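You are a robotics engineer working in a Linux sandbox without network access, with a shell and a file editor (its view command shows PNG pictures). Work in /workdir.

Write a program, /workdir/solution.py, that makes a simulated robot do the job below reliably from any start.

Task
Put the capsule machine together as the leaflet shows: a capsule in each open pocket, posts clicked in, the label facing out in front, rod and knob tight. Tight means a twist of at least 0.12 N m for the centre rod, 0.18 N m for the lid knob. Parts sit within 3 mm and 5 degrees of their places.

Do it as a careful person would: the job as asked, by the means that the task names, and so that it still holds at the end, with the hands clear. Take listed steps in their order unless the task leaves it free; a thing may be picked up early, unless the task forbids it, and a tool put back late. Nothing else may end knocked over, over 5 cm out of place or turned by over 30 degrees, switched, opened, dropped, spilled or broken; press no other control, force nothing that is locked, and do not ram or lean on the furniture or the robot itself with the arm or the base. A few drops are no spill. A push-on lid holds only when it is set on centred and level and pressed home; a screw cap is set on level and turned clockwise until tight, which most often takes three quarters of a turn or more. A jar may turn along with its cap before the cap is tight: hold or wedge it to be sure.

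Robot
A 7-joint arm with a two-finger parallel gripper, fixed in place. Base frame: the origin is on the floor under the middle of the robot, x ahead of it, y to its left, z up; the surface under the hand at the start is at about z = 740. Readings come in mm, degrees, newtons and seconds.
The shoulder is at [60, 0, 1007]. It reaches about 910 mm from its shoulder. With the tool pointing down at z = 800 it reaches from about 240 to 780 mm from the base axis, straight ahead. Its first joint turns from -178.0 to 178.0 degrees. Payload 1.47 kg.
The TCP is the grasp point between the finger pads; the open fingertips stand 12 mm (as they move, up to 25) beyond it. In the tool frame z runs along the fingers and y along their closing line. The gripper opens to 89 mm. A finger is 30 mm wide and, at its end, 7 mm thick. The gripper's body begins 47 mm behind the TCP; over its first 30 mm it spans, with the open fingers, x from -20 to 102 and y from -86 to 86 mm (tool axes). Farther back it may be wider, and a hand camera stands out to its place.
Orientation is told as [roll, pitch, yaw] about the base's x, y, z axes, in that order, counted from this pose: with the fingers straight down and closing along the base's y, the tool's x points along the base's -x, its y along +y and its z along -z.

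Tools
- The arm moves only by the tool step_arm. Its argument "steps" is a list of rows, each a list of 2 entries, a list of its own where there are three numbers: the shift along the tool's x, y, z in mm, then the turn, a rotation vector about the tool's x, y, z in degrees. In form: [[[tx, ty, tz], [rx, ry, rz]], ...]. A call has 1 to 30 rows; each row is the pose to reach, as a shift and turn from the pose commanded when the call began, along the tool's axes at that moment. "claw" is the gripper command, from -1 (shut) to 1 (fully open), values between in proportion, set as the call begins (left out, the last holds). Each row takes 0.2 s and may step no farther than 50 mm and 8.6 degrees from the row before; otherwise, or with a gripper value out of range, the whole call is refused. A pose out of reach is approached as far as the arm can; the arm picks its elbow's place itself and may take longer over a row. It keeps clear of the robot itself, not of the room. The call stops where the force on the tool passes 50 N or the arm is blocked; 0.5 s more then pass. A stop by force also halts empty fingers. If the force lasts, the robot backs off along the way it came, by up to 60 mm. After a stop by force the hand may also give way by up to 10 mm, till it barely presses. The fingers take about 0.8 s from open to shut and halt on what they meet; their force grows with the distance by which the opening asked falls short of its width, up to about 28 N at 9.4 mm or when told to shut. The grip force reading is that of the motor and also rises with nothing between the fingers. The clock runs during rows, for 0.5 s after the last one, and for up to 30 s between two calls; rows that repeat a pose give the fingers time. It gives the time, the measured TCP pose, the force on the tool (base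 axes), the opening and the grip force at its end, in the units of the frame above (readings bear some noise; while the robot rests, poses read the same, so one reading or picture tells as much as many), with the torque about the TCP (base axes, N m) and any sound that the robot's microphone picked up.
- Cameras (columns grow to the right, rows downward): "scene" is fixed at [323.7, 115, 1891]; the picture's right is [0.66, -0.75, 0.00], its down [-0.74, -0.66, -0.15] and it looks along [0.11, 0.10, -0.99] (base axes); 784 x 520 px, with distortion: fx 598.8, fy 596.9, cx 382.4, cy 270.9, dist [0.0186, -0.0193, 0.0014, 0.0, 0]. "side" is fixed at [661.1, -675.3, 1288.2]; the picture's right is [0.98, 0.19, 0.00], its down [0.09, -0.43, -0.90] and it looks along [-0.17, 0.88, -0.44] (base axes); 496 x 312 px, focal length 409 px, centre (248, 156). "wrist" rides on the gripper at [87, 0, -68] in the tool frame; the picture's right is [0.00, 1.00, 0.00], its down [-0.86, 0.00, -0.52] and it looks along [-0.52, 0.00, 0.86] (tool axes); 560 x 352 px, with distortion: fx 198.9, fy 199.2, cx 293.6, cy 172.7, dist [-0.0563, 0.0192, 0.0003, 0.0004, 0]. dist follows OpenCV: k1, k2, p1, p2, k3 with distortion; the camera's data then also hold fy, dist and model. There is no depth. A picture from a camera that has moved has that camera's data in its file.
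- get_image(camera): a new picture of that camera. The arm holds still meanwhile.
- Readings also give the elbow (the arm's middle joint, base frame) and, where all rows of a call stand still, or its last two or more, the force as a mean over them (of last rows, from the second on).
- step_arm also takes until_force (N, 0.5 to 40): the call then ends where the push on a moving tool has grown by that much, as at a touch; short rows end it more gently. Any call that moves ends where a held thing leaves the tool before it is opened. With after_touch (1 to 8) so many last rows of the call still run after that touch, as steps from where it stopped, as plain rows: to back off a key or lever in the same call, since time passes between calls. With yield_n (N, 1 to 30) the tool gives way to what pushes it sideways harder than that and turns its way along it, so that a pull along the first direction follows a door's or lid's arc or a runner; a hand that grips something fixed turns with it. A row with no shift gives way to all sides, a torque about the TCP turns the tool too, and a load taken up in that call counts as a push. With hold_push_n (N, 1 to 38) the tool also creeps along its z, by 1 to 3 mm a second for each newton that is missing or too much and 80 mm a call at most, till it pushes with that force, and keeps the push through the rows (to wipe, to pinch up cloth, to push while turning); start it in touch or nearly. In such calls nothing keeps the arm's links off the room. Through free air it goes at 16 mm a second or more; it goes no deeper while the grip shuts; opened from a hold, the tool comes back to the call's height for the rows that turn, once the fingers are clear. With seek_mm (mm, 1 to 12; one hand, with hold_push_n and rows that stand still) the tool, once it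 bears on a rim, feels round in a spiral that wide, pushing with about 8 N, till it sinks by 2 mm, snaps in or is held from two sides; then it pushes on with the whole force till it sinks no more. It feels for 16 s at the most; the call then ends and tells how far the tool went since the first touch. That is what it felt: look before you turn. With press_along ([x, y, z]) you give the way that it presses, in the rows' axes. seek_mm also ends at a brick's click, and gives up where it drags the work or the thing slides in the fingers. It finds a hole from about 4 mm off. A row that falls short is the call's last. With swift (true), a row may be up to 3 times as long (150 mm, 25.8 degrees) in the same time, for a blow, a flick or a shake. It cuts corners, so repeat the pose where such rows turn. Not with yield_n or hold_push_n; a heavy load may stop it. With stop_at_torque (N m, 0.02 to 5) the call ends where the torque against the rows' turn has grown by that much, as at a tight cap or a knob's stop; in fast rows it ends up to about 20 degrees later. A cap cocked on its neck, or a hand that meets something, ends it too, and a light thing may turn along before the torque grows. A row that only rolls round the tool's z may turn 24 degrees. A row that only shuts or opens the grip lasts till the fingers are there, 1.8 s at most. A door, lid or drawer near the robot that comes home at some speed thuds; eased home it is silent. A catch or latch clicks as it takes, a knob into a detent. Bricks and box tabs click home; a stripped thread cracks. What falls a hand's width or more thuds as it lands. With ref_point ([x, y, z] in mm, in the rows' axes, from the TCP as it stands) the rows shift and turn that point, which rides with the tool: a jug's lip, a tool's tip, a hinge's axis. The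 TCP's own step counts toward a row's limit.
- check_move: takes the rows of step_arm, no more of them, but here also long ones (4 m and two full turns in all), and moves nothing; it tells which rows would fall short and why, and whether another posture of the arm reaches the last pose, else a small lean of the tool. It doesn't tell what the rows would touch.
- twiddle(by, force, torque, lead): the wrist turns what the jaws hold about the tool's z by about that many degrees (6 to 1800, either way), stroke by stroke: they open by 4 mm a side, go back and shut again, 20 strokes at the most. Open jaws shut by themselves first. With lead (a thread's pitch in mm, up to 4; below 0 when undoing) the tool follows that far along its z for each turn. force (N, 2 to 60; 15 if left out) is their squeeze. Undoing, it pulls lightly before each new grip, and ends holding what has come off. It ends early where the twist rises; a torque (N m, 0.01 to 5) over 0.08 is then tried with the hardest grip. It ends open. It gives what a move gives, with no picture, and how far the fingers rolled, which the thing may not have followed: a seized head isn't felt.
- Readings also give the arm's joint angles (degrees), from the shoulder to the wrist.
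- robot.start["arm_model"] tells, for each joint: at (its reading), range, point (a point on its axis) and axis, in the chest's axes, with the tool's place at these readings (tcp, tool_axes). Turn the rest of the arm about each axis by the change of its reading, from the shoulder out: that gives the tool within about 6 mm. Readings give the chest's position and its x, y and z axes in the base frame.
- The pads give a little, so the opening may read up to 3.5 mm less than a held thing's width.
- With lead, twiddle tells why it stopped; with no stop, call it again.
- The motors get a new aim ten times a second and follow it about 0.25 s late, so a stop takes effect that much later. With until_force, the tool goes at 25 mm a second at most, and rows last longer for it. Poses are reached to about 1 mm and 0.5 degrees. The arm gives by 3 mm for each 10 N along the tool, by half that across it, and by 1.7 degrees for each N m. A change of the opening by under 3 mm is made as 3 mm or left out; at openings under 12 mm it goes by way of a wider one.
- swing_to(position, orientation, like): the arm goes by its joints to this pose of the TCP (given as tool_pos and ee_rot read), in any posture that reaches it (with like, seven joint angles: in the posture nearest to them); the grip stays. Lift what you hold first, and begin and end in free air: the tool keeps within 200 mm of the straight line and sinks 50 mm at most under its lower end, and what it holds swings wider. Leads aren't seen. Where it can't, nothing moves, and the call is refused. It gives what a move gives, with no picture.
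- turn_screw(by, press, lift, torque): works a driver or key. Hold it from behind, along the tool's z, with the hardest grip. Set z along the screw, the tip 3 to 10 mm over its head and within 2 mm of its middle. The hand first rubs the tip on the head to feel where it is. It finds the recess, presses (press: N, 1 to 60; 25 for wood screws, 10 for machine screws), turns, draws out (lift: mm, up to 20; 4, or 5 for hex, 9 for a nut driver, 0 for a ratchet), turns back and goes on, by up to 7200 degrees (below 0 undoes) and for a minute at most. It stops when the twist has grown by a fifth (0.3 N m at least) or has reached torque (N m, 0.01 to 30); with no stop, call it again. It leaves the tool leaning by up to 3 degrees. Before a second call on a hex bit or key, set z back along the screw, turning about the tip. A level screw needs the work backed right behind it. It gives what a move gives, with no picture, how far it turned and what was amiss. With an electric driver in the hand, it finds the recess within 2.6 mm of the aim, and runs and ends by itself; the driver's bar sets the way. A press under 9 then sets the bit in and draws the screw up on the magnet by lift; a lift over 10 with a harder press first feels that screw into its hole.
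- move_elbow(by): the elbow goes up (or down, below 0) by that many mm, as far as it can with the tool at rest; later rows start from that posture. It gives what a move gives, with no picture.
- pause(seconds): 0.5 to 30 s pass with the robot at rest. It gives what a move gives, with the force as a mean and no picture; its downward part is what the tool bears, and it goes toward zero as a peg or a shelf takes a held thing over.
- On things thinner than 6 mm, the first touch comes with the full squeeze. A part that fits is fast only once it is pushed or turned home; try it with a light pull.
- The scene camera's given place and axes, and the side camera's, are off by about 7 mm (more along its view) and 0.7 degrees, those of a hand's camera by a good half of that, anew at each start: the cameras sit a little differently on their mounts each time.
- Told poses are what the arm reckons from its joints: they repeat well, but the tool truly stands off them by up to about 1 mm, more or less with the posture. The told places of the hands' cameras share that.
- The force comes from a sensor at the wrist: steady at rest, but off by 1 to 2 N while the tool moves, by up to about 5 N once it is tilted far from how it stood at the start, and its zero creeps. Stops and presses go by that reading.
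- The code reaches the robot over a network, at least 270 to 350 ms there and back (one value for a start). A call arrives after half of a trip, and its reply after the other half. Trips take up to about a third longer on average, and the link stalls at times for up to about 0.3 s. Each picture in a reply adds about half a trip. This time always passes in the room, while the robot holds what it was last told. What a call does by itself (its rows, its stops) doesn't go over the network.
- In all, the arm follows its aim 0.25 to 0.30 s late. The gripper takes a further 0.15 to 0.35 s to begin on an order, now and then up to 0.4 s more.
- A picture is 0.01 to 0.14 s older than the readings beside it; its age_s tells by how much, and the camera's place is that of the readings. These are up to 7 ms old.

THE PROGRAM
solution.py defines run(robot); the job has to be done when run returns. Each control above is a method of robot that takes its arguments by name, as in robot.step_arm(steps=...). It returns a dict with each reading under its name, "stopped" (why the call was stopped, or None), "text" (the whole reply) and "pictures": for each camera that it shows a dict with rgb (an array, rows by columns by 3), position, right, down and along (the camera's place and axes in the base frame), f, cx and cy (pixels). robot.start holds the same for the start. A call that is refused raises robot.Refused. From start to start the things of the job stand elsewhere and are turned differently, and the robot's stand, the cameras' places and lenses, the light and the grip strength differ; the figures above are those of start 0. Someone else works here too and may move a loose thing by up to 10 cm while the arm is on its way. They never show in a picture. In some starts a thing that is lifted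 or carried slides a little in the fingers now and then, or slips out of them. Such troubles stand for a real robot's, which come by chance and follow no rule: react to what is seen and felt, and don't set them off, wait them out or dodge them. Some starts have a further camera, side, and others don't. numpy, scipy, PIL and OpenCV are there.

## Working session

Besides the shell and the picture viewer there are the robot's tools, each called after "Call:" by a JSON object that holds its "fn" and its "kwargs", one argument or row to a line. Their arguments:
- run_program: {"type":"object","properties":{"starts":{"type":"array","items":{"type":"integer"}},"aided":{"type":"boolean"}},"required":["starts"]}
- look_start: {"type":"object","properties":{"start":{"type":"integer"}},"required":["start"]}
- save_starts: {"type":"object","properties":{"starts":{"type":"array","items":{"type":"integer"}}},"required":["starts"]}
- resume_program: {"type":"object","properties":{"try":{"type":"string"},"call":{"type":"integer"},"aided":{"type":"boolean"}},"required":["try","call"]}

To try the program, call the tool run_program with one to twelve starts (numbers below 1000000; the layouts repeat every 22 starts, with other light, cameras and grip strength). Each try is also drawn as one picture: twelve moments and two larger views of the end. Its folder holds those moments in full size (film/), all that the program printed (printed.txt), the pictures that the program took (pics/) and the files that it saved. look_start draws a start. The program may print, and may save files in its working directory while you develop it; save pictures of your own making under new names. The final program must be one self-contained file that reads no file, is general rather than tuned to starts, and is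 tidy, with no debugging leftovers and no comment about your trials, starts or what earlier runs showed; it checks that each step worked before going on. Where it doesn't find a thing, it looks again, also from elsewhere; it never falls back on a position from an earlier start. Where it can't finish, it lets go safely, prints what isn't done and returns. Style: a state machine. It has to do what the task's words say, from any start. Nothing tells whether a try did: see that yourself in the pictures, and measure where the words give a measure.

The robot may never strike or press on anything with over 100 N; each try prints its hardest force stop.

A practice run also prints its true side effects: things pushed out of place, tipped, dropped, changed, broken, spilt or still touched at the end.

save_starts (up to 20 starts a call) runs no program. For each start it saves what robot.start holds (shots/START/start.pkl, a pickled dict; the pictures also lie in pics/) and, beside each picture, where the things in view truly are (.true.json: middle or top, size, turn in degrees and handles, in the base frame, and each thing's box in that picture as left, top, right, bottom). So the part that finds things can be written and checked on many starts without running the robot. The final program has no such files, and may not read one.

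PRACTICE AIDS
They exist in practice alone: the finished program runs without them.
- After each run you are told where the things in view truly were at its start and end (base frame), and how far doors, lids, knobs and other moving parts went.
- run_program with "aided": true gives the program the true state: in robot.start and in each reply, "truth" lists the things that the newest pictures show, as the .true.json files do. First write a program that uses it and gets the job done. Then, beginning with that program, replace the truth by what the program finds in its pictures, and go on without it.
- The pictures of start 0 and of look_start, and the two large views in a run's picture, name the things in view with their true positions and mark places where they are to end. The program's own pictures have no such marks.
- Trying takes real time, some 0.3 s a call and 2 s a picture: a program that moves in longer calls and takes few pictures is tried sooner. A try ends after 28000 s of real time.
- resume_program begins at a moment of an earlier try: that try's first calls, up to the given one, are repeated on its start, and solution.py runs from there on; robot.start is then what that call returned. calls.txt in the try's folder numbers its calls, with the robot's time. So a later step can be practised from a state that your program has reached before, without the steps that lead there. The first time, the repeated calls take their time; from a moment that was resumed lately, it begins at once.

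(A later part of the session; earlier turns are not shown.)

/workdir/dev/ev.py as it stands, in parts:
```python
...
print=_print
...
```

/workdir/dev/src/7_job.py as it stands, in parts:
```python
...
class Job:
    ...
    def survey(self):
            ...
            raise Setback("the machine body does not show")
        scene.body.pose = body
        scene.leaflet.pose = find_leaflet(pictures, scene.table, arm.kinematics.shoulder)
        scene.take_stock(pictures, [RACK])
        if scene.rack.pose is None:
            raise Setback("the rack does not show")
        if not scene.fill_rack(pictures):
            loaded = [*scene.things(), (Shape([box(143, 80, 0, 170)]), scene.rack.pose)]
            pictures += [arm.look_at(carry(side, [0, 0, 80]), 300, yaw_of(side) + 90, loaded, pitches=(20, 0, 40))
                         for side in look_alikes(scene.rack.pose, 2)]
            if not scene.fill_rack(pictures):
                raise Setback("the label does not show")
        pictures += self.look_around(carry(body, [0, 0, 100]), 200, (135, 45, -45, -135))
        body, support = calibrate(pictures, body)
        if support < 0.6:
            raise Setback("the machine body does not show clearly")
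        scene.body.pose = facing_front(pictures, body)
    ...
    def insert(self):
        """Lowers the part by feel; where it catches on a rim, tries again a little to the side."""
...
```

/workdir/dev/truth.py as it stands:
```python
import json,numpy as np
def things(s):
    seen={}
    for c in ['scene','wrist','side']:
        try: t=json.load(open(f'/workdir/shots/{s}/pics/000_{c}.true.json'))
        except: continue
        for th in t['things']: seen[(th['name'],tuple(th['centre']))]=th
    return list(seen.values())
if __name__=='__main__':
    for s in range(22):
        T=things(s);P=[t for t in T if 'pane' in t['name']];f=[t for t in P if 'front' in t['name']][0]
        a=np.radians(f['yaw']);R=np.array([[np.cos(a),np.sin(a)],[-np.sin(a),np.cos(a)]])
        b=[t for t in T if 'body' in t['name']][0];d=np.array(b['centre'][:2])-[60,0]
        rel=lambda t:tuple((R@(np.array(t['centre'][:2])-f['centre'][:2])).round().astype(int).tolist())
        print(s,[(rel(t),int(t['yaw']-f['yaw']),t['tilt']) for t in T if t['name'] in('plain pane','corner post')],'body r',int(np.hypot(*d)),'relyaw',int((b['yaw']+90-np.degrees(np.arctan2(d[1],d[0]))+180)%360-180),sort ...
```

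```bash
cd /workdir && sed -n 400,770p dev/src/7_job.py; cat dev/debug.py dev/build.py
```

```text
            arm.follow(rows, hold_push_n=4)
            log(f"slid {gap(arm.pose, rows[-1])} F {arm.reply['ft_force']}")  #D
        part.pose, self.last_seen = way[-1], carry(way[-1], shape.middle)
        self.withdraw(30)
        raise Setback("it was slid to where it can be gripped")

    def raise_pane(self):
        """Pushes a flat pane against the rack, lifts its top edge with one pad and shuts the fingers on it."""
        part, arm, scene, wall = self.part, self.arm, self.scene, self.wall
        things = scene.things()
        part.pose = wall @ RAISED_PANE @ frame(yaw=180 * (part.pose[2, 1] < 0))
        if not self.plan(grips(PANE)[:2]):
            raise Setback("there is no way to raise it")
        tool = part.pose @ self.grip.tool
        outside = raising_pose(wall, tool, 125, 0, RAISING_WAY[0][2])
        arm.set_jaws(RAISING_OPENING)
        arm.travel(shifted(outside, 12 * UP), things)
        arm.move(shifted(outside, -3 * UP), 0.6, until_force=1.5)
        level = arm.pose[2, 3] + 0.2
        way = [raising_pose(wall, tool, *station) for station in RAISING_WAY]
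        for pose in (outside, way[0]):
            pose[2, 3] = level
        arm.move(outside)
        arm.move(way[0], 2, until_force=8)
        log(f"pushed {carry(inverse(wall), arm.pose[:3, 3]).round(1)} F {arm.reply['ft_force']}", [arm.picture()])  #D
        arm.follow([row for a, b in zip(way, [*way[1:], tool]) for row in between(a, b, 3, 2)], until_force=15)
        log(f"raised {gap(arm.pose, tool)} F {arm.reply['ft_force']}", [arm.picture()], [(PANE, part.pose)])  #D
        self.shut_on(self.grip)
        return self.lift

    def grasp(self):
        self.close_on(self.part.pose, self.grip)
        return self.lift

    def lift(self):
        part, arm = self.part, self.arm
        self.source, self.mishaps, self.misfit = part.pose, 0, False
        miss = carry(inverse(arm.pose), (part.pose @ self.grip.tool)[:3, 3])
        self.held = self.first_held = frame(miss[0], 0, miss[2]) @ inverse(self.grip.tool)
        arm.gripped = arm.opening
        log(f"grip w {arm.opening} F {arm.reply['ft_force']} miss {miss.round(1)}")  #D
        if not arm.move(shifted(arm.aim, HANDLING[part.shape].draw * UP), 10):
            raise Setback("it does not come up")
        return self.bring

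    def bring(self):
        """Carries the part over its goal, and measures there how it sits in the hand."""
        part, arm, scene = self.part, self.arm, self.scene
        hover = shifted(self.goal() @ inverse(self.held), (self.catches()[0] + HOVER) * UP)
        arm.travel(hover, scene.things(part), carry(self.held, part.shape.skin))
        picture = arm.picture()
        self.held = fit_in_hand(picture, part.shape, self.first_held, self.grip.pinch, 0.7 if self.mishaps else 2)
        part.pose = picture.tool @ self.held
        if self.aside is None and not scene.track(scene.body, [picture], part):
            self.mishaps += 1
            raise Setback("the machine is not where it was")
        if self.aside is not None and scene.in_rack(part, self.aside):
            slot = inverse(scene.rack.pose) @ self.aside
            scene.track(scene.rack, [picture], part)
            self.aside = scene.rack.pose @ slot
        return self.insert

    def insert(self):
        """Lowers the part by feel; where it catches on a rim, tries again a little to the side."""
        part, arm, handling = self.part, self.arm, HANDLING[self.part.shape]
        goal, catches = self.goal(), np.array(self.catches())
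        slack = 6 if self.aside is not None else 12 if part.shape is PANE else handling.proud + 3.3
        stretch = (3, 0.7, 0) if part.shape is PANE else (1, 1, 0)
        height = catches[0] + HOVER - 3
        for peck in PECKS[:13 if self.setbacks == 0 else None]:
            target = shifted(goal @ inverse(self.held), carry(frame(yaw=yaw_of(goal)), peck * stretch))
            start = shifted(target, height * UP)
            lifted = shifted(arm.aim, max(start[2, 3] - arm.aim[2, 3], 0) * UP)
            arm.follow([*between(arm.aim, lifted, 10, 5), *between(lifted, start, 10, 3)])
            height = self.sink(target, catches, 4)
            if height > slack and abs(catches - height).min() > 4:
                height = self.sink(target, catches, 11)
            log(f"sunk {show(inverse(goal) @ arm.pose @ self.held)} F {arm.reply['ft_force']} M {arm.reply['moment']}")  #D
            if height < -5:
                raise Setback("it meets nothing where its seat should be")
            if height < slack:
                break
            height += 3.5
        else:
            raise Setback("it does not go in")
        in_line = np.linalg.norm((arm.pose - goal)[:2, 3]) < 2 and tilt_of(arm.pose @ POINT_DOWN) < 2
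        return self.screw if handling.torque and in_line and self.aside is None else self.release

    def release(self):
        self.let_go()
        self.arm.set_jaws(self.grip.loose)
        self.withdraw(self.grip.depth + 20)
        if self.aside is None:
            return self.check
        raise Setback("it was put down for a new grip")

    def check(self):
        picture = self.arm.picture()
        self.scene.track(self.scene.body, [picture], self.part)
        if not self.scene.sits_in_place([picture], self.part):
            raise Setback("it does not show in its place")
        return self.secure

    def secure(self):
        if HANDLING[self.part.shape].torque:
            return self.screw
        return self.click if self.part.shape is POST else self.next_part

    def click(self):
        """Presses on the post with the shut fingers, harder step by step, till it is heard to click."""
        arm = self.arm
        before = self.feel_top()
        for _ in range(12):
            if "snap" in arm.sounds or "click" in arm.sounds or arm.reply["ft_force"][2] > 40:
                break
            arm.move(shifted(arm.aim, -3 * UP), 1.5)
        log(f"press F {arm.reply['ft_force']} {arm.pose[2, 3]:.1f} {arm.sounds}")  #D
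        after = self.feel_top(again=True)
        self.withdraw(20)
        if after > 2.5 or not ("snap" in arm.sounds or "click" in arm.sounds or after < max(before - 1, 0.8)):
            self.misfit = after > 4 or self.setbacks % 2 == 1
            raise Setback("it does not click in")
        return self.next_part

    def screw(self):
        """Turns the rod or the knob by its top, stroke by stroke, till it is hard to turn."""
        part, arm, handling = self.part, self.arm, HANDLING[self.part.shape]
        if arm.gripped:
            self.let_go()
            part.seated = True
        else:
            rise = self.feel_top()
            self.withdraw(20)
            self.take_in_place(grips(part.shape)[:1], rise)
        for _ in range(int(handling.proud / THREAD_PITCH / 2.5) + 3):
            arm.call("twiddle", by=900, lead=THREAD_PITCH, torque=handling.torque)
            log(f"twiddle {arm.pose[2, 3]:.1f} {extra(arm.reply)}")  #D
            if arm.stopped:
                break
        verdict = arm.stopped
        arm.set_jaws(self.grip.loose)
        self.withdraw(self.grip.depth + 20)
        self.scene.track(self.scene.body, [arm.picture()], part)
        rise = self.feel_top()
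        self.withdraw(20)
        if rise > 2.2:
            self.take_in_place(grips(part.shape)[:1], rise)
            self.misfit = bool(verdict) or rise > handling.proud - 1
            if verdict:
                arm.call("twiddle", by=-900, lead=-THREAD_PITCH)
            raise Setback("it does not screw down")
        return self.tighten

    def tighten(self):
        """Gives the last twist in small steps, and measures it at rest. The rod's thin shaft would
        slip in the fingers, so it is taken by its collar."""
        arm, shape = self.arm, self.part.shape
        asked = HANDLING[shape].torque
        collar = [Grip(ROD, frame(z=72, pitch=tilt), 22, -np.sign(tilt) * 9, 6) for tilt in (-40, -50, 55)]
        self.grip, pose = self.station(collar if shape is ROD else grips(shape)[:9], 0)
        self.reach_round(pose, self.grip)
        axis = frame(*carry(arm.pose, self.grip.pinch[:3, 3]))
        zero, torques = arm.torque_about(axis), [0.0]
        self.shut_on(self.grip)
        while len(torques) < 30 and min(torques[-2:]) < asked + 0.06 and torques[-1] < asked + 0.12:
            arm.follow([axis @ frame(yaw=-turn) @ inverse(axis) @ arm.aim for turn in (0.5, 1, 1)])
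            torques.append(arm.torque_about(axis) - zero)
        arm.set_jaws(self.grip.loose)
        torque = max(torques) - max(arm.torque_about(axis) - zero, 0)
        log(f"torques {np.round(torques, 2).tolist()} zero {zero:.2f} {arm.torque_about(axis):.2f} -> {torque:.2f}")  #D
        self.withdraw(self.grip.depth + 20)
        if torque < asked + 0.03:
            raise Setback("it is not tight yet")
        print(f"{self.part.name}: tight at {torque:.2f} N m")
        return self.next_part

    def recover(self):
        """With the part in hand, tries once more and then puts it back; else draws back and looks anew."""
        arm = self.arm
        if arm.gripped:
            self.mishaps += 1
            if self.mishaps > 1 or self.setbacks > PATIENCE:
                self.aside = self.resting_place()
            if self.mishaps < 5 and self.setbacks < PATIENCE + 3:
                return self.bring
            arm.move(shifted(arm.aim, (TABLE - arm.aim[2, 3]) * UP), 4, until_force=4)
        if self.held is not None:
            self.let_go()
        if arm.opening < WIDE_OPEN - 5:
            arm.set_jaws(max(arm.opening + 7, 14))
            self.withdraw(45)
        if self.setbacks > PATIENCE:
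            return self.finish
        return self.survey if self.part is None else self.find

    def finish(self):
        pose = self.arm.raised(self.arm.aim, TABLE + 380)[0]
        if pose is not None:
            self.arm.move(pose)

    # ---- what the states share

    def sweep(self):
        """Pictures of the whole table from high up, from a little elsewhere after each setback."""
        arm = self.arm
        overview = Picture(self.robot.start["pictures"]["scene"], Camera())
        green = overview.on_level(np.argwhere(overview.colours["green"])[::20, ::-1], TABLE)
        ahead = np.percentile(arm.kinematics.azimuth(green), [3, 97]).mean() + (0, 8, -8)[self.setbacks % 3]
        side = np.copysign(36, arm.kinematics.azimuth(arm.pose[:3, 3]) - ahead)
        pictures = []
        for azimuth in (ahead + side, ahead, ahead - side):
            eye = arm.kinematics.shoulder + 475 * heading(azimuth)
            pose = frame(*eye[:2], TABLE + 440, azimuth + 180, 33) @ POINT_DOWN @ frame(*-arm.camera.mount[:3, 3])
            room = room_for(hand(WIDE_OPEN).skin, [pose], self.scene.things())[0]
            arm.travel(shifted(pose, max(TRAVEL_ROOM + 5 - room, 0) * UP), self.scene.things())
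            pictures.append(arm.picture())
        return pictures

    def look_around(self, point, distance, turns):
        facing = self.arm.kinematics.azimuth(point) + 180
        return [self.arm.look_at(point, distance, facing + turn, self.scene.things(), pitches=(15, 0, 30, 50, 70))
                for turn in turns]

    def look_closely(self):
        spot = grounded([self.last_seen], self.scene.things(self.part))[0] + 20 * UP
        return self.look_around(spot, 250, 25 * (self.setbacks % 3 - 1) + np.array([100, 0, -100]))

    def sits_right(self, pictures):
        """Whether close pictures show the part in its place after all."""
        part, scene = self.part, self.scene
        part.seated = False
        views = [p for p in pictures if np.linalg.norm((p.pose - scene.place_of(part))[:2, 3]) < 170]
        return (len(views) > 1 and scene.track(scene.body, views, part)
                and not self.misfit and scene.sits_in_place(views, part))

    def stopovers(self):
        """Lists of poses at which the part may be put down, the handiest kind first."""
        part, scene = self.part, self.scene
        yield [pose for slot in scene.free_slots(part) for pose in look_alikes(slot, part.shape.symmetry)]
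        points = free_spots(scene.table, self.arm.kinematics.shoulder, scene.things(part), part.pose[:3, 3])
        sides = [frame(pitch=pitch, roll=roll) for pitch, roll in ((90, 0), (-90, 0), (0, 90), (0, -90))]
        for attitudes in ([np.eye(4)] * (part.slot is None), sides * (part.shape is not PANE)):
            yield [laid_on(part.shape, point, frame(yaw=yaw) @ attitude)
                   for point, yaw, attitude in itertools.product(points, range(0, 360, 45), attitudes)]

    def plan(self, options):
        """Chooses a grip that leads to the part's place or, failing that, to a spot for a new grip."""
        part, scene, handling = self.part, self.scene, HANDLING[self.part.shape]
        sources, place = look_alikes(part.pose, part.symmetry), scene.place_of(part)

        def choice(targets, rise):
            return choose_grip(self.arm.kinematics, part.shape, options, sources, targets, rise, scene.things(part))

        direct = choice(look_alikes(place, part.symmetry), handling.catches[0] + HOVER)
        detours = (choice(targets, handling.draw + 5) for targets in self.stopovers() if targets)
        chosen = direct or next(filter(None, detours), None)
        if chosen:
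            self.grip, part.pose, target = chosen
            self.turn, self.aside = inverse(place) @ target, None if direct else target
        return bool(chosen)

    def resting_place(self):
        """Where to put down a part that does not go in; after a failure there, anywhere in the open."""
        part, scene, kinematics = self.part, self.scene, self.arm.kinematics
        others, rise = scene.things(part), HANDLING[part.shape].draw + 5
        for poses in itertools.islice(filter(None, self.stopovers()), self.mishaps // 4, None):
            pose = best_station(kinematics, poses, self.grip, self.grip.loose, rise, others)[1]
            if pose is not None:
                return pose
        return laid_on(part.shape, free_spots(scene.table, kinematics.shoulder, others, part.pose[:3, 3])[0], self.source)

    def can_raise_at(self, wall):
        grip, scene = grips(PANE)[0], self.scene
        raised = look_alikes(wall @ RAISED_PANE, 2)
        ground = carry(wall, [[x, y, 5] for x, y in itertools.product((-70, 0, 70), (-20, -80, -140))])
        return (min(inside(scene.table, point) for point in ground) > 10
                and distance_to(ground, scene.things(self.part, scene.rack)).min() > 30
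                and best_station(self.arm.kinematics, raised, grip, RAISING_OPENING, -60, scene.things(self.part))[1]
                is not None)

    def goal(self):
        return self.scene.place_of(self.part) @ self.turn if self.aside is None else self.aside

    def catches(self):
        handling = HANDLING[self.part.shape]
        return handling.catches if self.aside is None else (handling.draw - 12,)

    def reach_round(self, pose, grip):
        """Slides the open fingers onto a part at a pose."""
        arm, tool = self.arm, pose @ grip.tool
        arm.set_jaws(grip.wide)
        arm.travel(tool @ frame(z=-grip.depth - 12), self.scene.things())
        if not arm.move(tool, 4, until_force=6) and gap(arm.pose, tool)[0] > 3:
            raise Setback("the fingers ran into something")

    def shut_on(self, grip):
        self.arm.set_jaws(0)
        if abs(self.arm.opening - grip.width) > 1.5 + 0.05 * grip.width:
            raise Setback(f"the fingers shut to {self.arm.opening} mm instead of {grip.width} mm")

    def close_on(self, pose, grip):
        self.reach_round(pose, grip)
        self.shut_on(grip)

    def station(self, options, rise):
        """The first of some grips that reaches the part in its place, and the part's pose for it."""
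        poses = look_alikes(shifted(self.scene.body.pose @ self.part.seat, rise * UP), self.part.symmetry)
        for grip in options:
            pose = best_station(self.arm.kinematics, poses, grip, grip.wide, 15, self.scene.things(self.part))[1]
            if pose is not None:
                return grip, pose
        raise Setback("it cannot be reached in its place")

    def take_in_place(self, options, rise):
        self.grip, pose = self.station(options, rise)
        self.close_on(pose, self.grip)

    def feel_top(self, again=False):
        """Sets the shut fingertips on the part and tells how far it stands over its place."""
        arm, shape = self.arm, self.part.shape
        if again:
            arm.move(shifted(arm.pose, 4 * UP))
        else:
            self.grip, pose = self.station(fingertips_on(shape), 0)
            arm.set_jaws(0)
            arm.travel(shifted(pose @ self.grip.tool, (HANDLING[shape].proud + 8) * UP), self.scene.things())
        arm.move(shifted(arm.aim, -24 * UP), 1.2, until_force=3.5)
        rise = (arm.pose @ self.grip.pinch - self.scene.place_of(self.part))[2, 3] - shape.height
        log(f"top {rise:.1f} F {arm.reply['ft_force']} lean {tilt_of(arm.pose @ POINT_DOWN):.0f}")  #D
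        if rise < -4:
            raise Setback("it is not in its place")
        return rise

    def sink(self, target, catches, force):
        """Goes down till the push has grown by force, slowly near each rim; tells the height over target."""
        heights = [self.arm.aim[2, 3] - target[2, 3]]
        while heights[-1] > -8:
            near_rim = abs(np.r_[catches, HANDLING[self.part.shape].proud] - heights[-1] + 3).min() < 6
            heights.append(heights[-1] - (1.5 if near_rim else 4))
        if len(heights) > 1:
            self.arm.follow([shifted(target, height * UP) for height in heights[1:]], until_force=force)
        return self.arm.pose[2, 3] - target[2, 3]

    def let_go(self):
        """Notes that the part no longer rides with the hand."""
        self.part.pose = self.arm.pose @ self.held
        self.last_seen = carry(self.part.pose, self.part.shape.middle)
        if not self.arm.gripped:
            self.part.pose = None
        self.arm.gripped, self.held = 0.0, None

    def withdraw(self, distance):
        """Draws the fingers back and opens them wide as soon as there is room."""
        arm = self.arm
        back = arm.aim @ frame(z=-distance)
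        higher = [shifted(back, rise * UP) for rise in range(20, 160, 20)]
        room = room_for(hand(WIDE_OPEN).skin, higher, self.scene.things())
        arm.follow([*between(arm.aim, back, 15, 5), *between(back, higher[np.argmax(room > 5)], 20, 5)])
        arm.set_jaws(WIDE_OPEN)


def run(robot):
    return debug_run(robot)  #D
    Job(robot).run()


# ---- debug
import pickle,re,time,traceback,base64,zlib
SHAPES={k:v for k,v in list(globals().items()) if isinstance(v,Shape)}
NAME={id(v):k for k,v in SHAPES.items()}
class Spy:
    def __init__(s,robot): s.r=robot; s.n=0; s.clock=0; s.start=robot.start; s.Refused=robot.Refused
    def __getattr__(s,k):
        def f(**kw):
            s.n+=1; r=getattr(s.r,k)(**kw); s.truth=r.get('truth'); s.clock=r.get('clock',s.clock)
            if k!='get_image':
                TRACE.append(f"{s.n} {k} { {a:(b if a!='steps' else (len(b),b[-1])) for a,b in kw.items() if a not in('like','position','orientation')} } -> t {r.get('clock')} {r.get('tool_pos')} {r.get('ee_rot')} F {r.get('ft_force')} M {r.get('moment')} w {r.get('gripper_width')} q {r.get('joint angles')} {extra(r)}")
                if 'heard' in r['text'] or (r['stopped'] and 'as was asked' not in r['stopped']): log('  ! '+k+' '+extra(r))
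            return r
        return f
TRACE=[];SPY=None;EV=[]
def extra(r):
    skip=('clock','tool_pos','ee_rot','ft_force','moment','gripper_','joint angles','elbow','chest','joints allow')
    return ' | '.join(l for l in r['text'].split('\n') if not l.startswith(skip)).replace('the force on the tool changed by as much as was asked','TOUCH').replace("; the commanded pose now lies on the row's line, as far along as the tool got",'')
def show(p):
    e=angles_of(p)
    return '['+' '.join(f'{v:.1f}' for v in p[:3,3])+' / '+' '.join(f'{v:.1f}' for v in e)+']'
def overlay(p,fits,k=2):
    im=cv2.resize(np.clip(p.rgb*125,0,255).astype(np.uint8),None,fx=k,fy=k,interpolation=cv2.INTER_CUBIC)
    for (sh,pose),c in zip(fits,itertools.cycle([(0,255,0),(0,255,255),(255,0,255)])):
        pts=visible_edges(p,sh,pose)[0];px=p.project(carry(pose,pts));px=px[p.lookup(p.clear,px)>0]
        for u,v in (px+.5)*k-.5: im[int(round(v)),int(round(u))]=c
    return im
def log(s,pictures=(),fits=()):
    LOG.append(f'{SPY.n}@{SPY.clock:.0f} {s}'.replace('np.float64','').replace('np.float32',''))
    for p in pictures:
        n=getattr(p,'n',0)
        cv2.imwrite(f'o{n:03d}_{s.split()[0]}.jpg',overlay(p,fits)[...,::-1],[1,93,cv2.IMWRITE_JPEG_SAMPLING_FACTOR,cv2.IMWRITE_JPEG_SAMPLING_FACTOR_444])
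        EV.append(dict(n=n,tag=s.split()[0],part=JOB.part and JOB.part.name,told=p.told,opening=p.opening,mount=p.camera.mount,corr=p.camera.correction,fits=[(NAME.get(id(a)),b) for a,b in fits],things=[(NAME.get(id(a)),b) for a,b in JOB.scene.things(JOB.part)],held=getattr(JOB,'held',None),table=JOB.scene.table,truth=getattr(p,'truth',None),pinch=getattr(getattr(JOB,'grip',None),'pinch',None)))
_pic=Arm.picture
def _p(s):
    p=_pic(s);p.n=SPY.n;p.truth=SPY.truth;return p
Arm.picture=_p
def checkpoint(job):
    sc=job.scene
    st=dict(parts=[{k:v for k,v in vars(p).items() if k not in('shape','base')} for p in sc.everything],table=sc.table,kin=vars(job.arm.kinematics),cam=vars(job.arm.camera),aim=job.arm.aim,reply={k:v for k,v in job.arm.reply.items() if k not in('pictures','truth')},n=SPY.n)
    pickle.dump(st,open(f'cp{SPY.n:03d}.pkl','wb'))
    if ONLY is not None: sc.parts.sort(key=lambda p: not any(o in p.name for o in ONLY))
    nxt=next((p for p in sc.parts if not p.done),None)
    if ONLY is not None and nxt and not any(o in nxt.name for o in ONLY): raise StopIteration
_fin=Job.finish
def _finish(s):
    if SKIP and s.part is not None and s.part.shape not in (DECK,WHEEL,ROD,LID):
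        log('SKIPPED '+s.part.name);s.part.seated=False;return s.next_part
    return _fin(s)
Job.finish=_finish
def debug_run(robot):
    global SPY,JOB
    SPY=Spy(robot);t0=time.process_time()
    try:
        if RESUME:
            st=pickle.loads(zlib.decompress(base64.b64decode(RESUME)));SPY.n=st['n']
            SPY.start=SPY.get_image(camera='scene')
            def init(a,robot):
                a.robot=robot;a.gripped=0.0;a.sounds='';a.kinematics=Kinematics.__new__(Kinematics);vars(a.kinematics).update(st['kin']);a.camera=Camera();vars(a.camera).update(st['cam']);a.take_note(robot.pause(seconds=0.5));a.aim=st['aim'] if gap(st['aim'],a.pose)[0]<2 else a.pose
            Arm.__init__=init
            JOB=Job(SPY);JOB.scene.table=st['table'] if 'table' in st else st['job']['table']
            for p in JOB.scene.everything:
                d=[d for d in st['parts'] if d['name']==p.name][0];vars(p).update({k:v for k,v in d.items() if k!='place'})
                if d.get('fitted'): p.seated=p.done=True
            JOB.survey=JOB.next_part
        else: JOB=Job(SPY)
        JOB.run()
    except StopIteration: pass
    except Exception: LOG.append(traceback.format_exc());_print(LOG[-1])
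    print(f'END calls {SPY.n} clock {SPY.clock:.0f} cpu {time.process_time()-t0:.0f}')
    open('trace.txt','w').write('\n'.join(TRACE));open('log.txt','w').write('\n'.join(LOG));pickle.dump(EV,open('ev.pkl','wb'))
LOG=[];_print=print
def print(s): LOG.append(s);_print(s[:110])
# build.py [final] [only=a,b] [resume=path]
import sys,glob,base64,zlib
A=dict((a.split('=')+[1])[:2] for a in sys.argv[1:])
s='\n\n\n'.join(open(f).read().strip('\n') for f in sorted(glob.glob('/workdir/dev/src/*.py')))+'\n'
if 'final' in A: s=''.join(l for l in s.splitlines(True) if not l.rstrip().endswith('#D'))
else:
    s+=open('/workdir/dev/debug.py').read()+f"ONLY={A['only'].split(',') if 'only' in A else None}\nRESUME={base64.b64encode(zlib.compress(open(A['resume'],'rb').read())) if 'resume' in A else None}\n"
    s+=f"SKIP={'skip' in A}\n"+(f"PATIENCE={A['skip']}\n" if 'skip' in A else '')
    if 'add' in A: s+=open(A['add']).read()
compile(s,'solution.py','exec');open('/workdir/solution.py','w').write(s);print(len(s.splitlines()),'lines')
```

```bash
cd /workdir && cat > dev/names.py <<'E'
import sys,dis,types,builtins,importlib.util,ast,re
src=open('/workdir/solution.py').read()
spec=importlib.util.spec_from_file_location('s','/workdir/solution.py');m=importlib.util.module_from_spec(spec);spec.loader.exec_module(m)
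used=set();attrs=set()
def walk(c):
    for i in dis.get_instructions(c):
        if i.opname in('LOAD_GLOBAL','LOAD_NAME'):
            used.add(i.argval)
            if i.opname=='LOAD_GLOBAL' and not hasattr(m,i.argval) and not hasattr(builtins,i.argval): print('UNDEF',i.argval,c.co_name)
        if i.opname in('LOAD_ATTR','LOAD_METHOD'): attrs.add(i.argval)
    for k in c.co_consts:
        if isinstance(k,types.CodeType): walk(k)
walk(compile(src,'s','exec'))
print('unused globals',[k for k in vars(m) if k not in used and not k.startswith('__')])
t=ast.parse(src)
for c in t.body:
    if isinstance(c,ast.ClassDef):
        for f in c.body:
            if isinstance(f,ast.FunctionDef) and f.name not in attrs and not f.name.startswith('__'): print('unused method',c.name,f.name)
defs=set(re.findall(r'def (\w+)',src))|{n.attr for n in ast.walk(t) if isinstance(n,ast.Attribute) and isinstance(n.ctx,ast.Store)}
for n in ast.walk(t):
    if isinstance(n,ast.Attribute) and n.attr not in defs:
        b=n.value; b=b.id if isinstance(b,ast.Name) else b.attr if isinstance(b,ast.Attribute) else None
        if b in('self','arm','scene','part','shape','grip','picture','handling','kinematics','thing'): print('attr?',b,n.attr,n.lineno)
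for f in ast.walk(t):
    if isinstance(f,ast.FunctionDef):
        st={n.id for n in ast.walk(f) if isinstance(n,ast.Name) and isinstance(n.ctx,ast.Store)}|{a.arg for a in f.args.args}
        ld={n.id for n in ast.walk(f) if isinstance(n,ast.Name) and isinstance(n.ctx,ast.Load)}
        u=st-ld-{'_','self'}
        if u: print('unused local',f.name,u)
print('long lines',[(i+1,len(l)) for i,l in enumerate(src.split('\n')) if len(l)>120])
E
python3 dev/build.py final && python3 dev/names.py; cat dev/t3.py dev/ev.py dev/x2.py dev/lg2.sh; nproc
```

```text
2065 lines
unused globals ['run']
long lines [(1185, 121), (1514, 122), (1973, 122)]
# offline planner feasibility on all layouts
import glob,sys,json,time,pickle
exec('\n'.join(open(f).read() for f in sorted(glob.glob('src/[1-6]*.py'))))
from truth import things as TT
def log(s): global LAST; LAST=s
show=lambda p:""
NM={'machine body':BODY,'machine lid':LID,'capsule wheel':WHEEL,'deck plate':DECK,'brush plate':BRUSH,'coin drawer':DRAWER,'toy capsule':CAPSULE,'coin mechanism':MECHANISM}
OFF={BODY:(0,-2.5,50),MECHANISM:(0,-6.3,29)}
for s in map(int,sys.argv[1:]):
    t0=time.time();T=TT(s);K=Kinematics(pickle.load(open(f'../shots/{s}/start.pkl','rb')))
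    W={}
    for t in T:
        if t['name'] in NM:
            sh=NM[t['name']];W.setdefault(sh,[]).append(frame(*t['centre'],t['yaw'],-t['tilt'])@inverse(frame(*OFF.get(sh,(0,0,sh.height/2)))))
        if t['name']=='front pane': rack=frame(*t['centre'][:2],740,t['yaw'])@frame(-62.5,60)
    body=W[BODY][0]
    parts=[('dr',DRAWER,W[DRAWER][0],frame(-32,-12,10)),('me',MECHANISM,W[MECHANISM][0],frame(-30,-72.6,42)),('de',DECK,W[DECK][0],frame(z=94)),('wh',WHEEL,W[WHEEL][0],frame(z=99)),('br',BRUSH,W[BRUSH][0],frame(38,0,99))]
    parts+=[('c',CAPSULE,c,frame(*p,99)) for c,p in zip(W[CAPSULE],POCKETS[1:])]+[('rod',ROD,rack@frame(-87.4,-58,8),frame(z=69))]
    parts+=[('po',POST,rack@frame(*c,10),frame(*p,88)) for c,p in zip(oblong(27.5,27.5,-84.9,22.5),SOCKETS)]
    parts+=[('pa',PANE,rack@frame(62.5,y,8),frame(yaw=a)@frame(0,-71,100)) for y,a in zip((-57,-19,19,57),(0,90,180,270))]+[('lid',LID,W[LID][0],frame(z=194))]
    out=f'{s}'
    for i,(n,sh,pose,pl) in enumerate(parts):
        th=[(BODY,body),(RACK,rack)]+[(p[1],body@p[3]) for p in parts[:i]]+[(p[1],p[2]) for p in parts[i+1:]]
        sym=1 if n=='pa' and parts[i-1][0]=='po' else sh.symmetry
        r=choose_grip(K,sh,look_alikes(pose,sym),look_alikes(body@pl,sym),HANDLING[sh].catches[0]+16,th)
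        w=LAST.split()
        if r is None: out+=f' {n}:NONE'
        elif float(w[2])<17 or r[0].cost: out+=f' {n}:{w[2]}/t{tilt_of(r[0].tool@POINT_DOWN):.0f}/c{r[0].cost:.0f}/a{r[0].pinch[0,3]:.0f}/y{yaw_of(inverse(body)@r[2]):.0f}'
    print(out,f'({time.time()-t0:.0f}s)')
import glob,sys,json,time,pickle
exec('\n'.join(open(f).read() for f in sorted(glob.glob('/workdir/dev/src/*.py'))))
exec(open('/workdir/dev/debug.py').read())
print=_print
def log(s,*a): print(s)
from cam import load
from mont import mont
np.set_printoptions(precision=2,suppress=True,linewidth=200)
class Run:
    def __init__(s,name):
        s.d=glob.glob(f'/workdir/runs/{name}' if '_' in name else f'/workdir/runs/{name}_*')[0];s.ev=pickle.load(open(s.d+'/ev.pkl','rb'))
        s.files=sorted(glob.glob(s.d+'/pics/*wrist.png'));s.pos=np.array([json.load(open(f[:-3]+'json'))['position'] for f in s.files])
        s.cam=Camera(s.ev[0]['mount']);s.cam.correction=s.ev[-1]['corr']
    def e(s,n): return [e for e in s.ev if e['n']==n][-1]
    def pic(s,n):
        e=s.e(n);i=np.linalg.norm(s.pos-e['told'][:3,3],axis=1).argmin();return Picture(load(s.files[i]),s.cam,e['opening'])
    def raw(s,i,o=88.8): return Picture(load(s.files[i]),s.cam,o)
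    def things(s,n): return [(SHAPES[a],b) for a,b in s.e(n)['things']]
    def cp(s,i=0): return {p['name']:p for p in pickle.load(open(sorted(glob.glob(s.d+'/cp*.pkl'))[i],'rb'))['parts']}
def ortho(p,pose,x0,x1,y0,y1,k=6):
    X,Y=np.meshgrid(np.arange(x0,x1,1/k),np.arange(y1,y0,-1/k));px=p.project(carry(pose,np.dstack([X,Y,0*X]))).astype(np.float32)
    im=np.clip(cv2.remap(p.rgb,px[...,0],px[...,1],cv2.INTER_CUBIC)*125,0,255).astype(np.uint8)
    for x in range(-200,200,10):
        for y in range(-200,300,10):
            if x0<x<x1 and y0<y<y1: cv2.circle(im,(int((x-x0)*k),int((y1-y)*k)),2 if x%50==0 and y%50==0 else 1,(255,0,255),-1)
    return im
def _survey(self):
    arm=self.arm;k=arm.kinematics
    def sw(q):
        q=np.array(q,float);pose=k.forward(q[None])[0][0]
        a=Rotation.from_matrix((pose@POINT_DOWN)[:3,:3]).as_euler('xyz',degrees=True)
        try:
            arm.take_note(self.robot.swing_to(position=pose[:3,3].tolist(),orientation=a.tolist(),like=q.tolist()));arm.aim=pose;return f'ok{int(abs(arm.joints-q).max())}'
        except self.robot.Refused as e:
            ch=inverse(arm.aim)@pose
            r=self.robot.check_move(steps=[[ch[:3,3].tolist(),turn_of(ch).tolist()]])
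            LOG.append(f'{q} {e} // {extra(r)}')
            return 'NO'
    for q2,q4,q6 in ((-47,155,33),(-38,146,34),(-28,135,35),(-15,120,37)):
        out=[]
        for q1 in (20,-10,-20,-30,-40,-60,-80,0,60,90,120,60): out.append(f'{q1}:{sw([q1,q2,0,q4,0,q6,0])}')
        print(f'{q2} '+' '.join(out))
    raise StopIteration
Job.survey=_survey
#!/bin/bash
# compact log: collapses runs of "sunk"
bash /workdir/dev/lg.sh $1 ${2:-150} | grep -v "stock\|body q\|plan score\|SETBACK" | sed -e 's/ M \[[^]]*\]//' | awk '/ sunk /{n++; last=$0; if(n<=2) print; next} {if(n>2) print "   ...(" n ") " last; n=0; print}'
2
```

```bash
cd /workdir/dev && sed -i 's/choose_grip(K,sh,look_alikes/choose_grip(K,sh,grips(sh),look_alikes/' t3.py && (python3 t3.py 0 1 2 3 4 5 6 7 8 9 10 > /tmp/a.txt & python3 t3.py 11 12 13 14 15 16 17 18 19 20 21 > /tmp/b.txt; wait; cat /tmp/a.txt /tmp/b.txt | cut -c1-260)
```

```text
0 c:8.4/t0/c12/a-9/y-75 c:8.5/t0/c12/a9/y-105 lid:16.3/t30/c6/a-9/y-90 (14s)
1 c:8.3/t0/c12/a-9/y-60 c:8.2/t0/c12/a-9/y60 lid:17.9/t25/c6/a-9/y-90 (10s)
2 br:15.1/t20/c5/a6/y-0 c:8.2/t0/c12/a9/y120 c:4.3/t15/c13/a9/y180 c:8.2/t0/c12/a9/y-120 lid:18.7/t20/c5/a-7/y180 (15s)
3 br:10.9/t40/c12/a-7/y0 c:8.4/t0/c12/a-9/y-75 c:5.1/t0/c12/a9/y-150 c:8.5/t0/c12/a9/y-105 lid:18.0/t25/c6/a-9/y180 (17s)
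4 c:8.4/t0/c12/a-9/y-60 c:7.0/t0/c12/a-9/y60 po:17.4/t25/c6/a2/y0 pa:17.0/t5/c3/a1/y-90 lid:17.4/t25/c6/a-9/y90 (12s)
5 c:8.3/t0/c12/a9/y120 c:8.1/t0/c12/a-9/y75 (11s)
6 c:6.4/t0/c12/a9/y120 c:8.4/t0/c12/a9/y-120 lid:12.7/t40/c8/a-9/y-90 (13s)
7 br:13.0/t45/c9/a-7/y0 c:8.3/t0/c12/a-9/y-75 c:8.5/t0/c12/a9/y-120 lid:16.0/t30/c6/a-9/y180 (13s)
8 c:8.3/t0/c12/a-9/y-60 c:8.1/t0/c12/a-9/y60 lid:16.3/t25/c6/a-9/y-0 (12s)
9 c:8.4/t0/c12/a-9/y-75 c:8.5/t0/c12/a9/y-105 lid:18.8/t20/c5/a-7/y180 (11s)
10 br:14.4/t20/c9/a6/y-0 c:8.3/t0/c12/a-9/y-75 c:5.7/t0/c12/a9/y-150 c:8.5/t0/c12/a9/y-120 lid:16.0/t30/c6/a-9/y-90 (16s)
11 dr:15.2/t20/c5/a-3/y0 me:16.5/t5/c3/a1/y0 c:8.3/t0/c12/a-9/y-60 c:8.2/t0/c12/a-9/y60 pa:14.6/t10/c4/a1/y0 pa:14.3/t20/c5/a-2/y90 lid:10.6/t45/c9/a-9/y0 (16s)
12 br:18.0/t15/c4/a4/y0 c:8.4/t0/c12/a-9/y-75 c:8.5/t0/c12/a9/y-105 lid:17.9/t25/c6/a-9/y180 (12s)
13 br:7.4/t60/c15/a9/y-0 c:8.4/t0/c12/a-9/y-60 c:8.1/t0/c12/a-9/y60 lid:18.7/t20/c5/a-7/y-90 (13s)
14 c:8.3/t0/c12/a-9/y-75 c:8.0/t0/c12/a9/y-120 rod:18.3/t20/c5/a1/y-120 lid:18.5/t20/c5/a-7/y-90 (11s)
15 br:18.8/t15/c4/a4/y-0 c:8.4/t0/c12/a9/y120 c:5.4/t0/c12/a9/y150 c:8.1/t0/c12/a9/y-120 pa:20.0/t10/c4/a-1/y90 lid:9.9/t50/c10/a-9/y180 (14s)
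16 br:16.8/t0/c4/a0/y-0 c:8.3/t0/c12/a-9/y-75 c:8.5/t0/c12/a9/y-120 lid:15.8/t30/c6/a-9/y180 (13s)
17 br:15.2/t15/c8/a4/y0 c:8.3/t0/c12/a-9/y-75 c:8.5/t0/c12/a9/y-120 lid:14.6/t35/c7/a-9/y-90 (13s)
18 br:20.3/t10/c4/a-3/y-0 c:8.4/t0/c12/a-9/y-75 c:8.5/t0/c12/a9/y-105 po:20.1/t10/c4/a-1/y-90 pa:13.0/t30/c6/a-3/y-0 lid:9.1/t55/c10/a-9/y180 (15s)
19 dr:19.7/t10/c4/a-1/y0 br:14.2/t20/c9/a6/y0 c:8.4/t0/c12/a-9/y-75 c:8.5/t0/c12/a9/y-105 po:20.5/t5/c3/a-0/y-90 pa:11.4/t30/c6/a-3/y-0 pa:20.3/t10/c4/a-1/y-90 lid:19.5/t15/c4/a-5/y180 (18s)
20 br:19.2/t0/c4/a0/y0 c:8.4/t0/c12/a-9/y-75 c:8.5/t0/c12/a9/y-105 lid:14.0/t35/c7/a-9/y180 (11s)
21 c:8.3/t0/c12/a-9/y-75 c:8.5/t0/c12/a9/y-120 lid:17.3/t25/c6/a-9/y-90 (12s)
```

```bash
cd /workdir && python3 dev/build.py "only=coin,post 1"
```

```text
2167 lines
```

Call:
{"fn": "run_program", "kwargs": {
  "starts": [36],
  "aided": true
}}

```text
start 36: the program ran to its end; ended at 233 s after 111 calls; force stops 0; side effects: none; picture: runs/017_start36/film.png
truly, at the start (base frame, mm): machine body middle [449.0, -233.0, 790.0], turned -84.0 degrees; coin drawer middle [287.0, -181.0, 777.0], turned 178.0 degrees; coin mechanism middle [381.0, -400.0, 769.0], turned 99.0 degrees; deck plate middle [537.0, -36.0, 754.0], turned -96.0 degrees; capsule wheel middle [388.0, -37.0, 755.0], turned -103.0 degrees; brush plate middle [645.0, -392.0, 755.0], turned -79.0 degrees; toy capsule middle [253.0, -466.0, 756.0], turned -93.0 degrees; toy capsule middle [271.0, -539.0, 756.0], turned -121.0 degrees; toy capsule middle [466.0, -580.0, 756.0], turned 85.0 degrees; plain pane middle [467.0, 229.0, 797.0], turned -7.0 degrees; plain pane middle [462.0, 192.0, 797.0], turned -7.0 degrees; plain pane middle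 [457.0, 154.0, 797.0], turned -7.0 degrees; front pane middle [452.0, 116.0, 797.0], turned -7.0 degrees; machine lid middle [608.0, -546.0, 753.0], turned 177.0 degrees; corner post middle [347.0, 240.0, 806.0], turned -97.0 degrees; corner post middle [340.0, 186.0, 806.0], turned -97.0 degrees
truly, at the end (base frame, mm): machine body middle [449.0, -233.0, 790.0], turned -84.0 degrees; coin drawer middle [287.0, -181.0, 777.0], turned 178.0 degrees; coin mechanism middle [381.0, -400.0, 769.0], turned 99.0 degrees; deck plate middle [537.0, -36.0, 754.0], turned -96.0 degrees; capsule wheel middle [388.0, -37.0, 755.0], turned -103.0 degrees; brush plate middle [645.0, -392.0, 755.0], turned -79.0 degrees; toy capsule middle [253.0, -466.0, 756.0], turned -93.0 degrees; toy capsule middle [271.0, -539.0, 756.0], turned -121.0 degrees; toy capsule middle [466.0, -580.0, 756.0], turned 85.0 degrees; plain pane middle [467.0, 229.0, 797.0], turned -7.0 degrees; plain pane middle [462.0, 192.0, 797.0], turned -7.0 degrees; plain pane middle [457.0, 154.0, 797.0], turned -7.0 degrees; front pane middle [452.0, 116.0, 797.0], turned -7.0 degrees; machine lid middle [608.0, -546.0, 753.0], turned 177.0 degrees; corner post middle [347.0, 240.0, 806.0], turned -97.0 degrees; corner post middle [340.0, 186.0, 806.0], turned -97.0 degrees
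survey: the label does not show
survey: the label does not show
survey: the label does not show
survey: the label does not show
survey: the label does not show
survey: the label does not show
survey: the label does not show
survey: the label does not show
survey: the label does not show
survey: the label does not show
survey: the label does not show
Not done: coin drawer, coin mechanism, deck plate, capsule wheel, brush plate, capsule 1, capsule 2, capsule 3
END calls 111 clock 233 cpu 22
```

```bash
cd /workdir && head -20 runs/017_start36/log.txt; ls runs/017_start36/pics | head -20; cat dev/mont.py; python3 - <<'E'
import sys;sys.path.insert(0,'dev')
import glob,cv2,numpy as np
f=sorted(glob.glob('runs/017_start36/pics/*wrist.png'))[:6]
im=[cv2.imread(x) for x in f]
cv2.imwrite('m.png',np.vstack([np.hstack(im[:3]),np.hstack(im[3:])]))
E
```

```text
6@8 stock rack [397.0 183.2 740.0 / 0.0 0.0 172.8] q [(0.77)]
6@8 label 8 [0.   0.06]
10@19 label 8 [0.   0.06]
10@19 SETBACK
survey: the label does not show
16@30 label 8 [0.   0.09]
20@41 label 8 [0.   0.09]
20@41 SETBACK
survey: the label does not show
26@51 label 8 [0.   0.07]
30@63 label 8 [0.   0.07]
30@63 SETBACK
survey: the label does not show
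36@72 label 8 [0.   0.06]
40@83 label 8 [0.   0.06]
40@83 SETBACK
survey: the label does not show
46@92 label 8 [0.   0.09]
50@104 label 8 [0.   0.09]
50@104 SETBACK
000_scene.json
000_scene.png
000_side.json
000_side.png
000_wrist.json
000_wrist.png
002_wrist.json
002_wrist.png
005_wrist.json
005_wrist.png
007_wrist.json
007_wrist.png
010_wrist.json
010_wrist.png
013_wrist.json
013_wrist.png
016_wrist.json
016_wrist.png
018_wrist.json
018_wrist.png
import sys,numpy as np
from PIL import Image
def mont(files,cols,scale,out='/workdir/m.png'):
    ims=[Image.open(f).convert('RGB') if isinstance(f,str) else Image.fromarray(f) for f in files]
    ims=[i.resize((int(i.width*scale),int(i.height*scale)),Image.LANCZOS) for i in ims]
    w=max(i.width for i in ims);h=max(i.height for i in ims)
    rows=(len(ims)+cols-1)//cols
    M=Image.new('RGB',(w*cols,h*rows))
    for k,i in enumerate(ims): M.paste(i,(k%cols*w,k//cols*h))
    M.save(out)
if __name__=='__main__': mont(sys.argv[3:],int(sys.argv[1]),float(sys.argv[2]))
```

View /workdir/m.png

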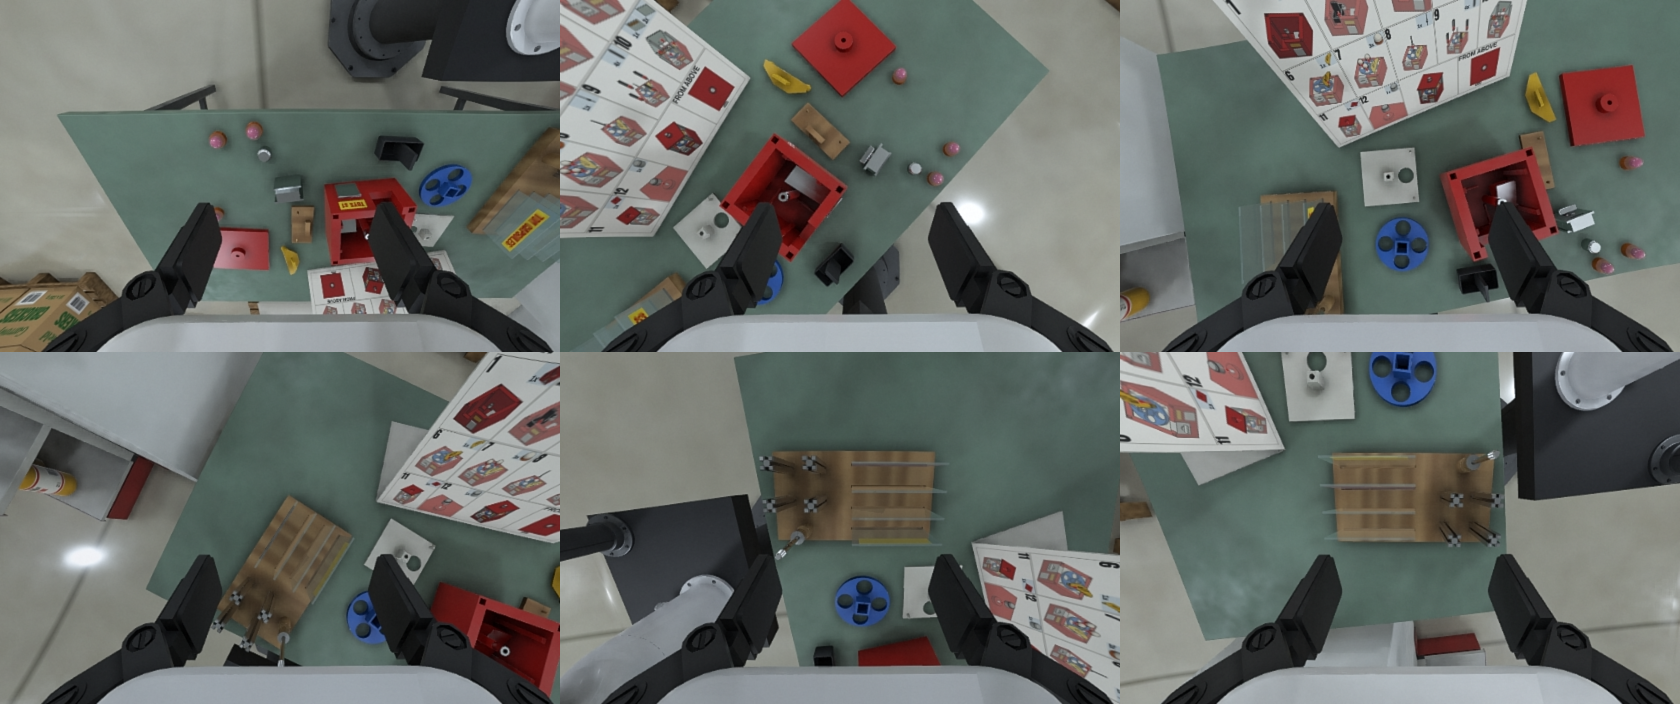

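```bash
cd /workdir && sed -i 's/pitches=(20, 0, 40))$/pitches=(-20, -10, -30))/' dev/src/7_job.py && grep -n "pitches=(-20" dev/src/7_job.py && python3 dev/build.py "only=coin,post 1"
```

```text
290:            pictures += [arm.look_at(carry(side, [0, 0, 80]), 300, yaw_of(side) + 90, loaded, pitches=(-20, -10, -30))
2167 lines
```

Call:
{"fn": "run_program", "kwargs": {
  "starts": [36],
  "aided": true
}}

```text
start 36: the program ran to its end; ended at 550 s after 274 calls; force stops 0; side effects: none; picture: runs/018_start36/film.png
truly, at the start (base frame, mm): machine body middle [449.0, -233.0, 790.0], turned -84.0 degrees; coin drawer middle [287.0, -181.0, 777.0], turned 178.0 degrees; coin mechanism middle [381.0, -400.0, 769.0], turned 99.0 degrees; deck plate middle [537.0, -36.0, 754.0], turned -96.0 degrees; capsule wheel middle [388.0, -37.0, 755.0], turned -103.0 degrees; brush plate middle [645.0, -392.0, 755.0], turned -79.0 degrees; toy capsule middle [253.0, -466.0, 756.0], turned -93.0 degrees; toy capsule middle [271.0, -539.0, 756.0], turned -121.0 degrees; toy capsule middle [466.0, -580.0, 756.0], turned 85.0 degrees; plain pane middle [467.0, 229.0, 797.0], turned -7.0 degrees; plain pane middle [462.0, 192.0, 797.0], turned -7.0 degrees; plain pane middle [457.0, 154.0, 797.0], turned -7.0 degrees; front pane middle [452.0, 116.0, 797.0], turned -7.0 degrees; machine lid middle [608.0, -546.0, 753.0], turned 177.0 degrees; corner post middle [347.0, 240.0, 806.0], turned -97.0 degrees; corner post middle [340.0, 186.0, 806.0], turned -97.0 degrees
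truly, at the end (base frame, mm): machine body middle [449.0, -233.0, 790.0], turned -84.0 degrees; coin drawer middle [436.0, -201.0, 788.0], turned 96.0 degrees; coin mechanism middle [429.0, -459.0, 769.0], turned 107.0 degrees; deck plate middle [537.0, -36.0, 754.0], turned -96.0 degrees; capsule wheel middle [388.0, -37.0, 755.0], turned -103.0 degrees; brush plate middle [645.0, -392.0, 755.0], turned -79.0 degrees; toy capsule middle [253.0, -466.0, 756.0], turned -93.0 degrees; toy capsule middle [271.0, -539.0, 756.0], turned -121.0 degrees; toy capsule middle [466.0, -580.0, 756.0], turned 85.0 degrees; plain pane middle [467.0, 229.0, 797.0], turned -7.0 degrees; plain pane middle [462.0, 192.0, 797.0], turned -7.0 degrees; plain pane middle [457.0, 154.0, 797.0], turned -7.0 degrees; front pane middle [452.0, 116.0, 797.0], turned -7.0 degrees; machine lid middle [608.0, -546.0, 753.0], turned 177.0 degrees; corner post middle [347.0, 240.0, 806.0], turned -97.0 degrees; corner post middle [340.0, 186.0, 806.0], turned -97.0 degrees
coin mechanism: the fingers shut to 32.9 mm instead of 28.6 mm
coin mechanism: the fingers shut to 32.9 mm instead of 28.6 mm
coin mechanism: the fingers shut to 32.5 mm instead of 28.6 mm
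coin mechanism: the fingers shut to 0.0 mm instead of 28.6 mm
coin mechanism: the fingers shut to 32.5 mm instead of 28.6 mm
coin mechanism: the fingers shut to 32.5 mm instead of 28.6 mm
coin mechanism: the fingers shut to 32.5 mm instead of 28.6 mm
coin mechanism: the fingers shut to 32.5 mm instead of 28.6 mm
coin mechanism: the fingers shut to 32.5 mm instead of 28.6 mm
coin mechanism: the fingers shut to 32.5 mm instead of 28.6 mm
coin mechanism: the fingers shut to 32.9 mm instead of 28.6 mm
Not done: coin mechanism, post 1, deck plate, capsule wheel, brush plate, capsule 1, capsule 2, capsule 3, cen
END calls 274 clock 550 cpu 66
```

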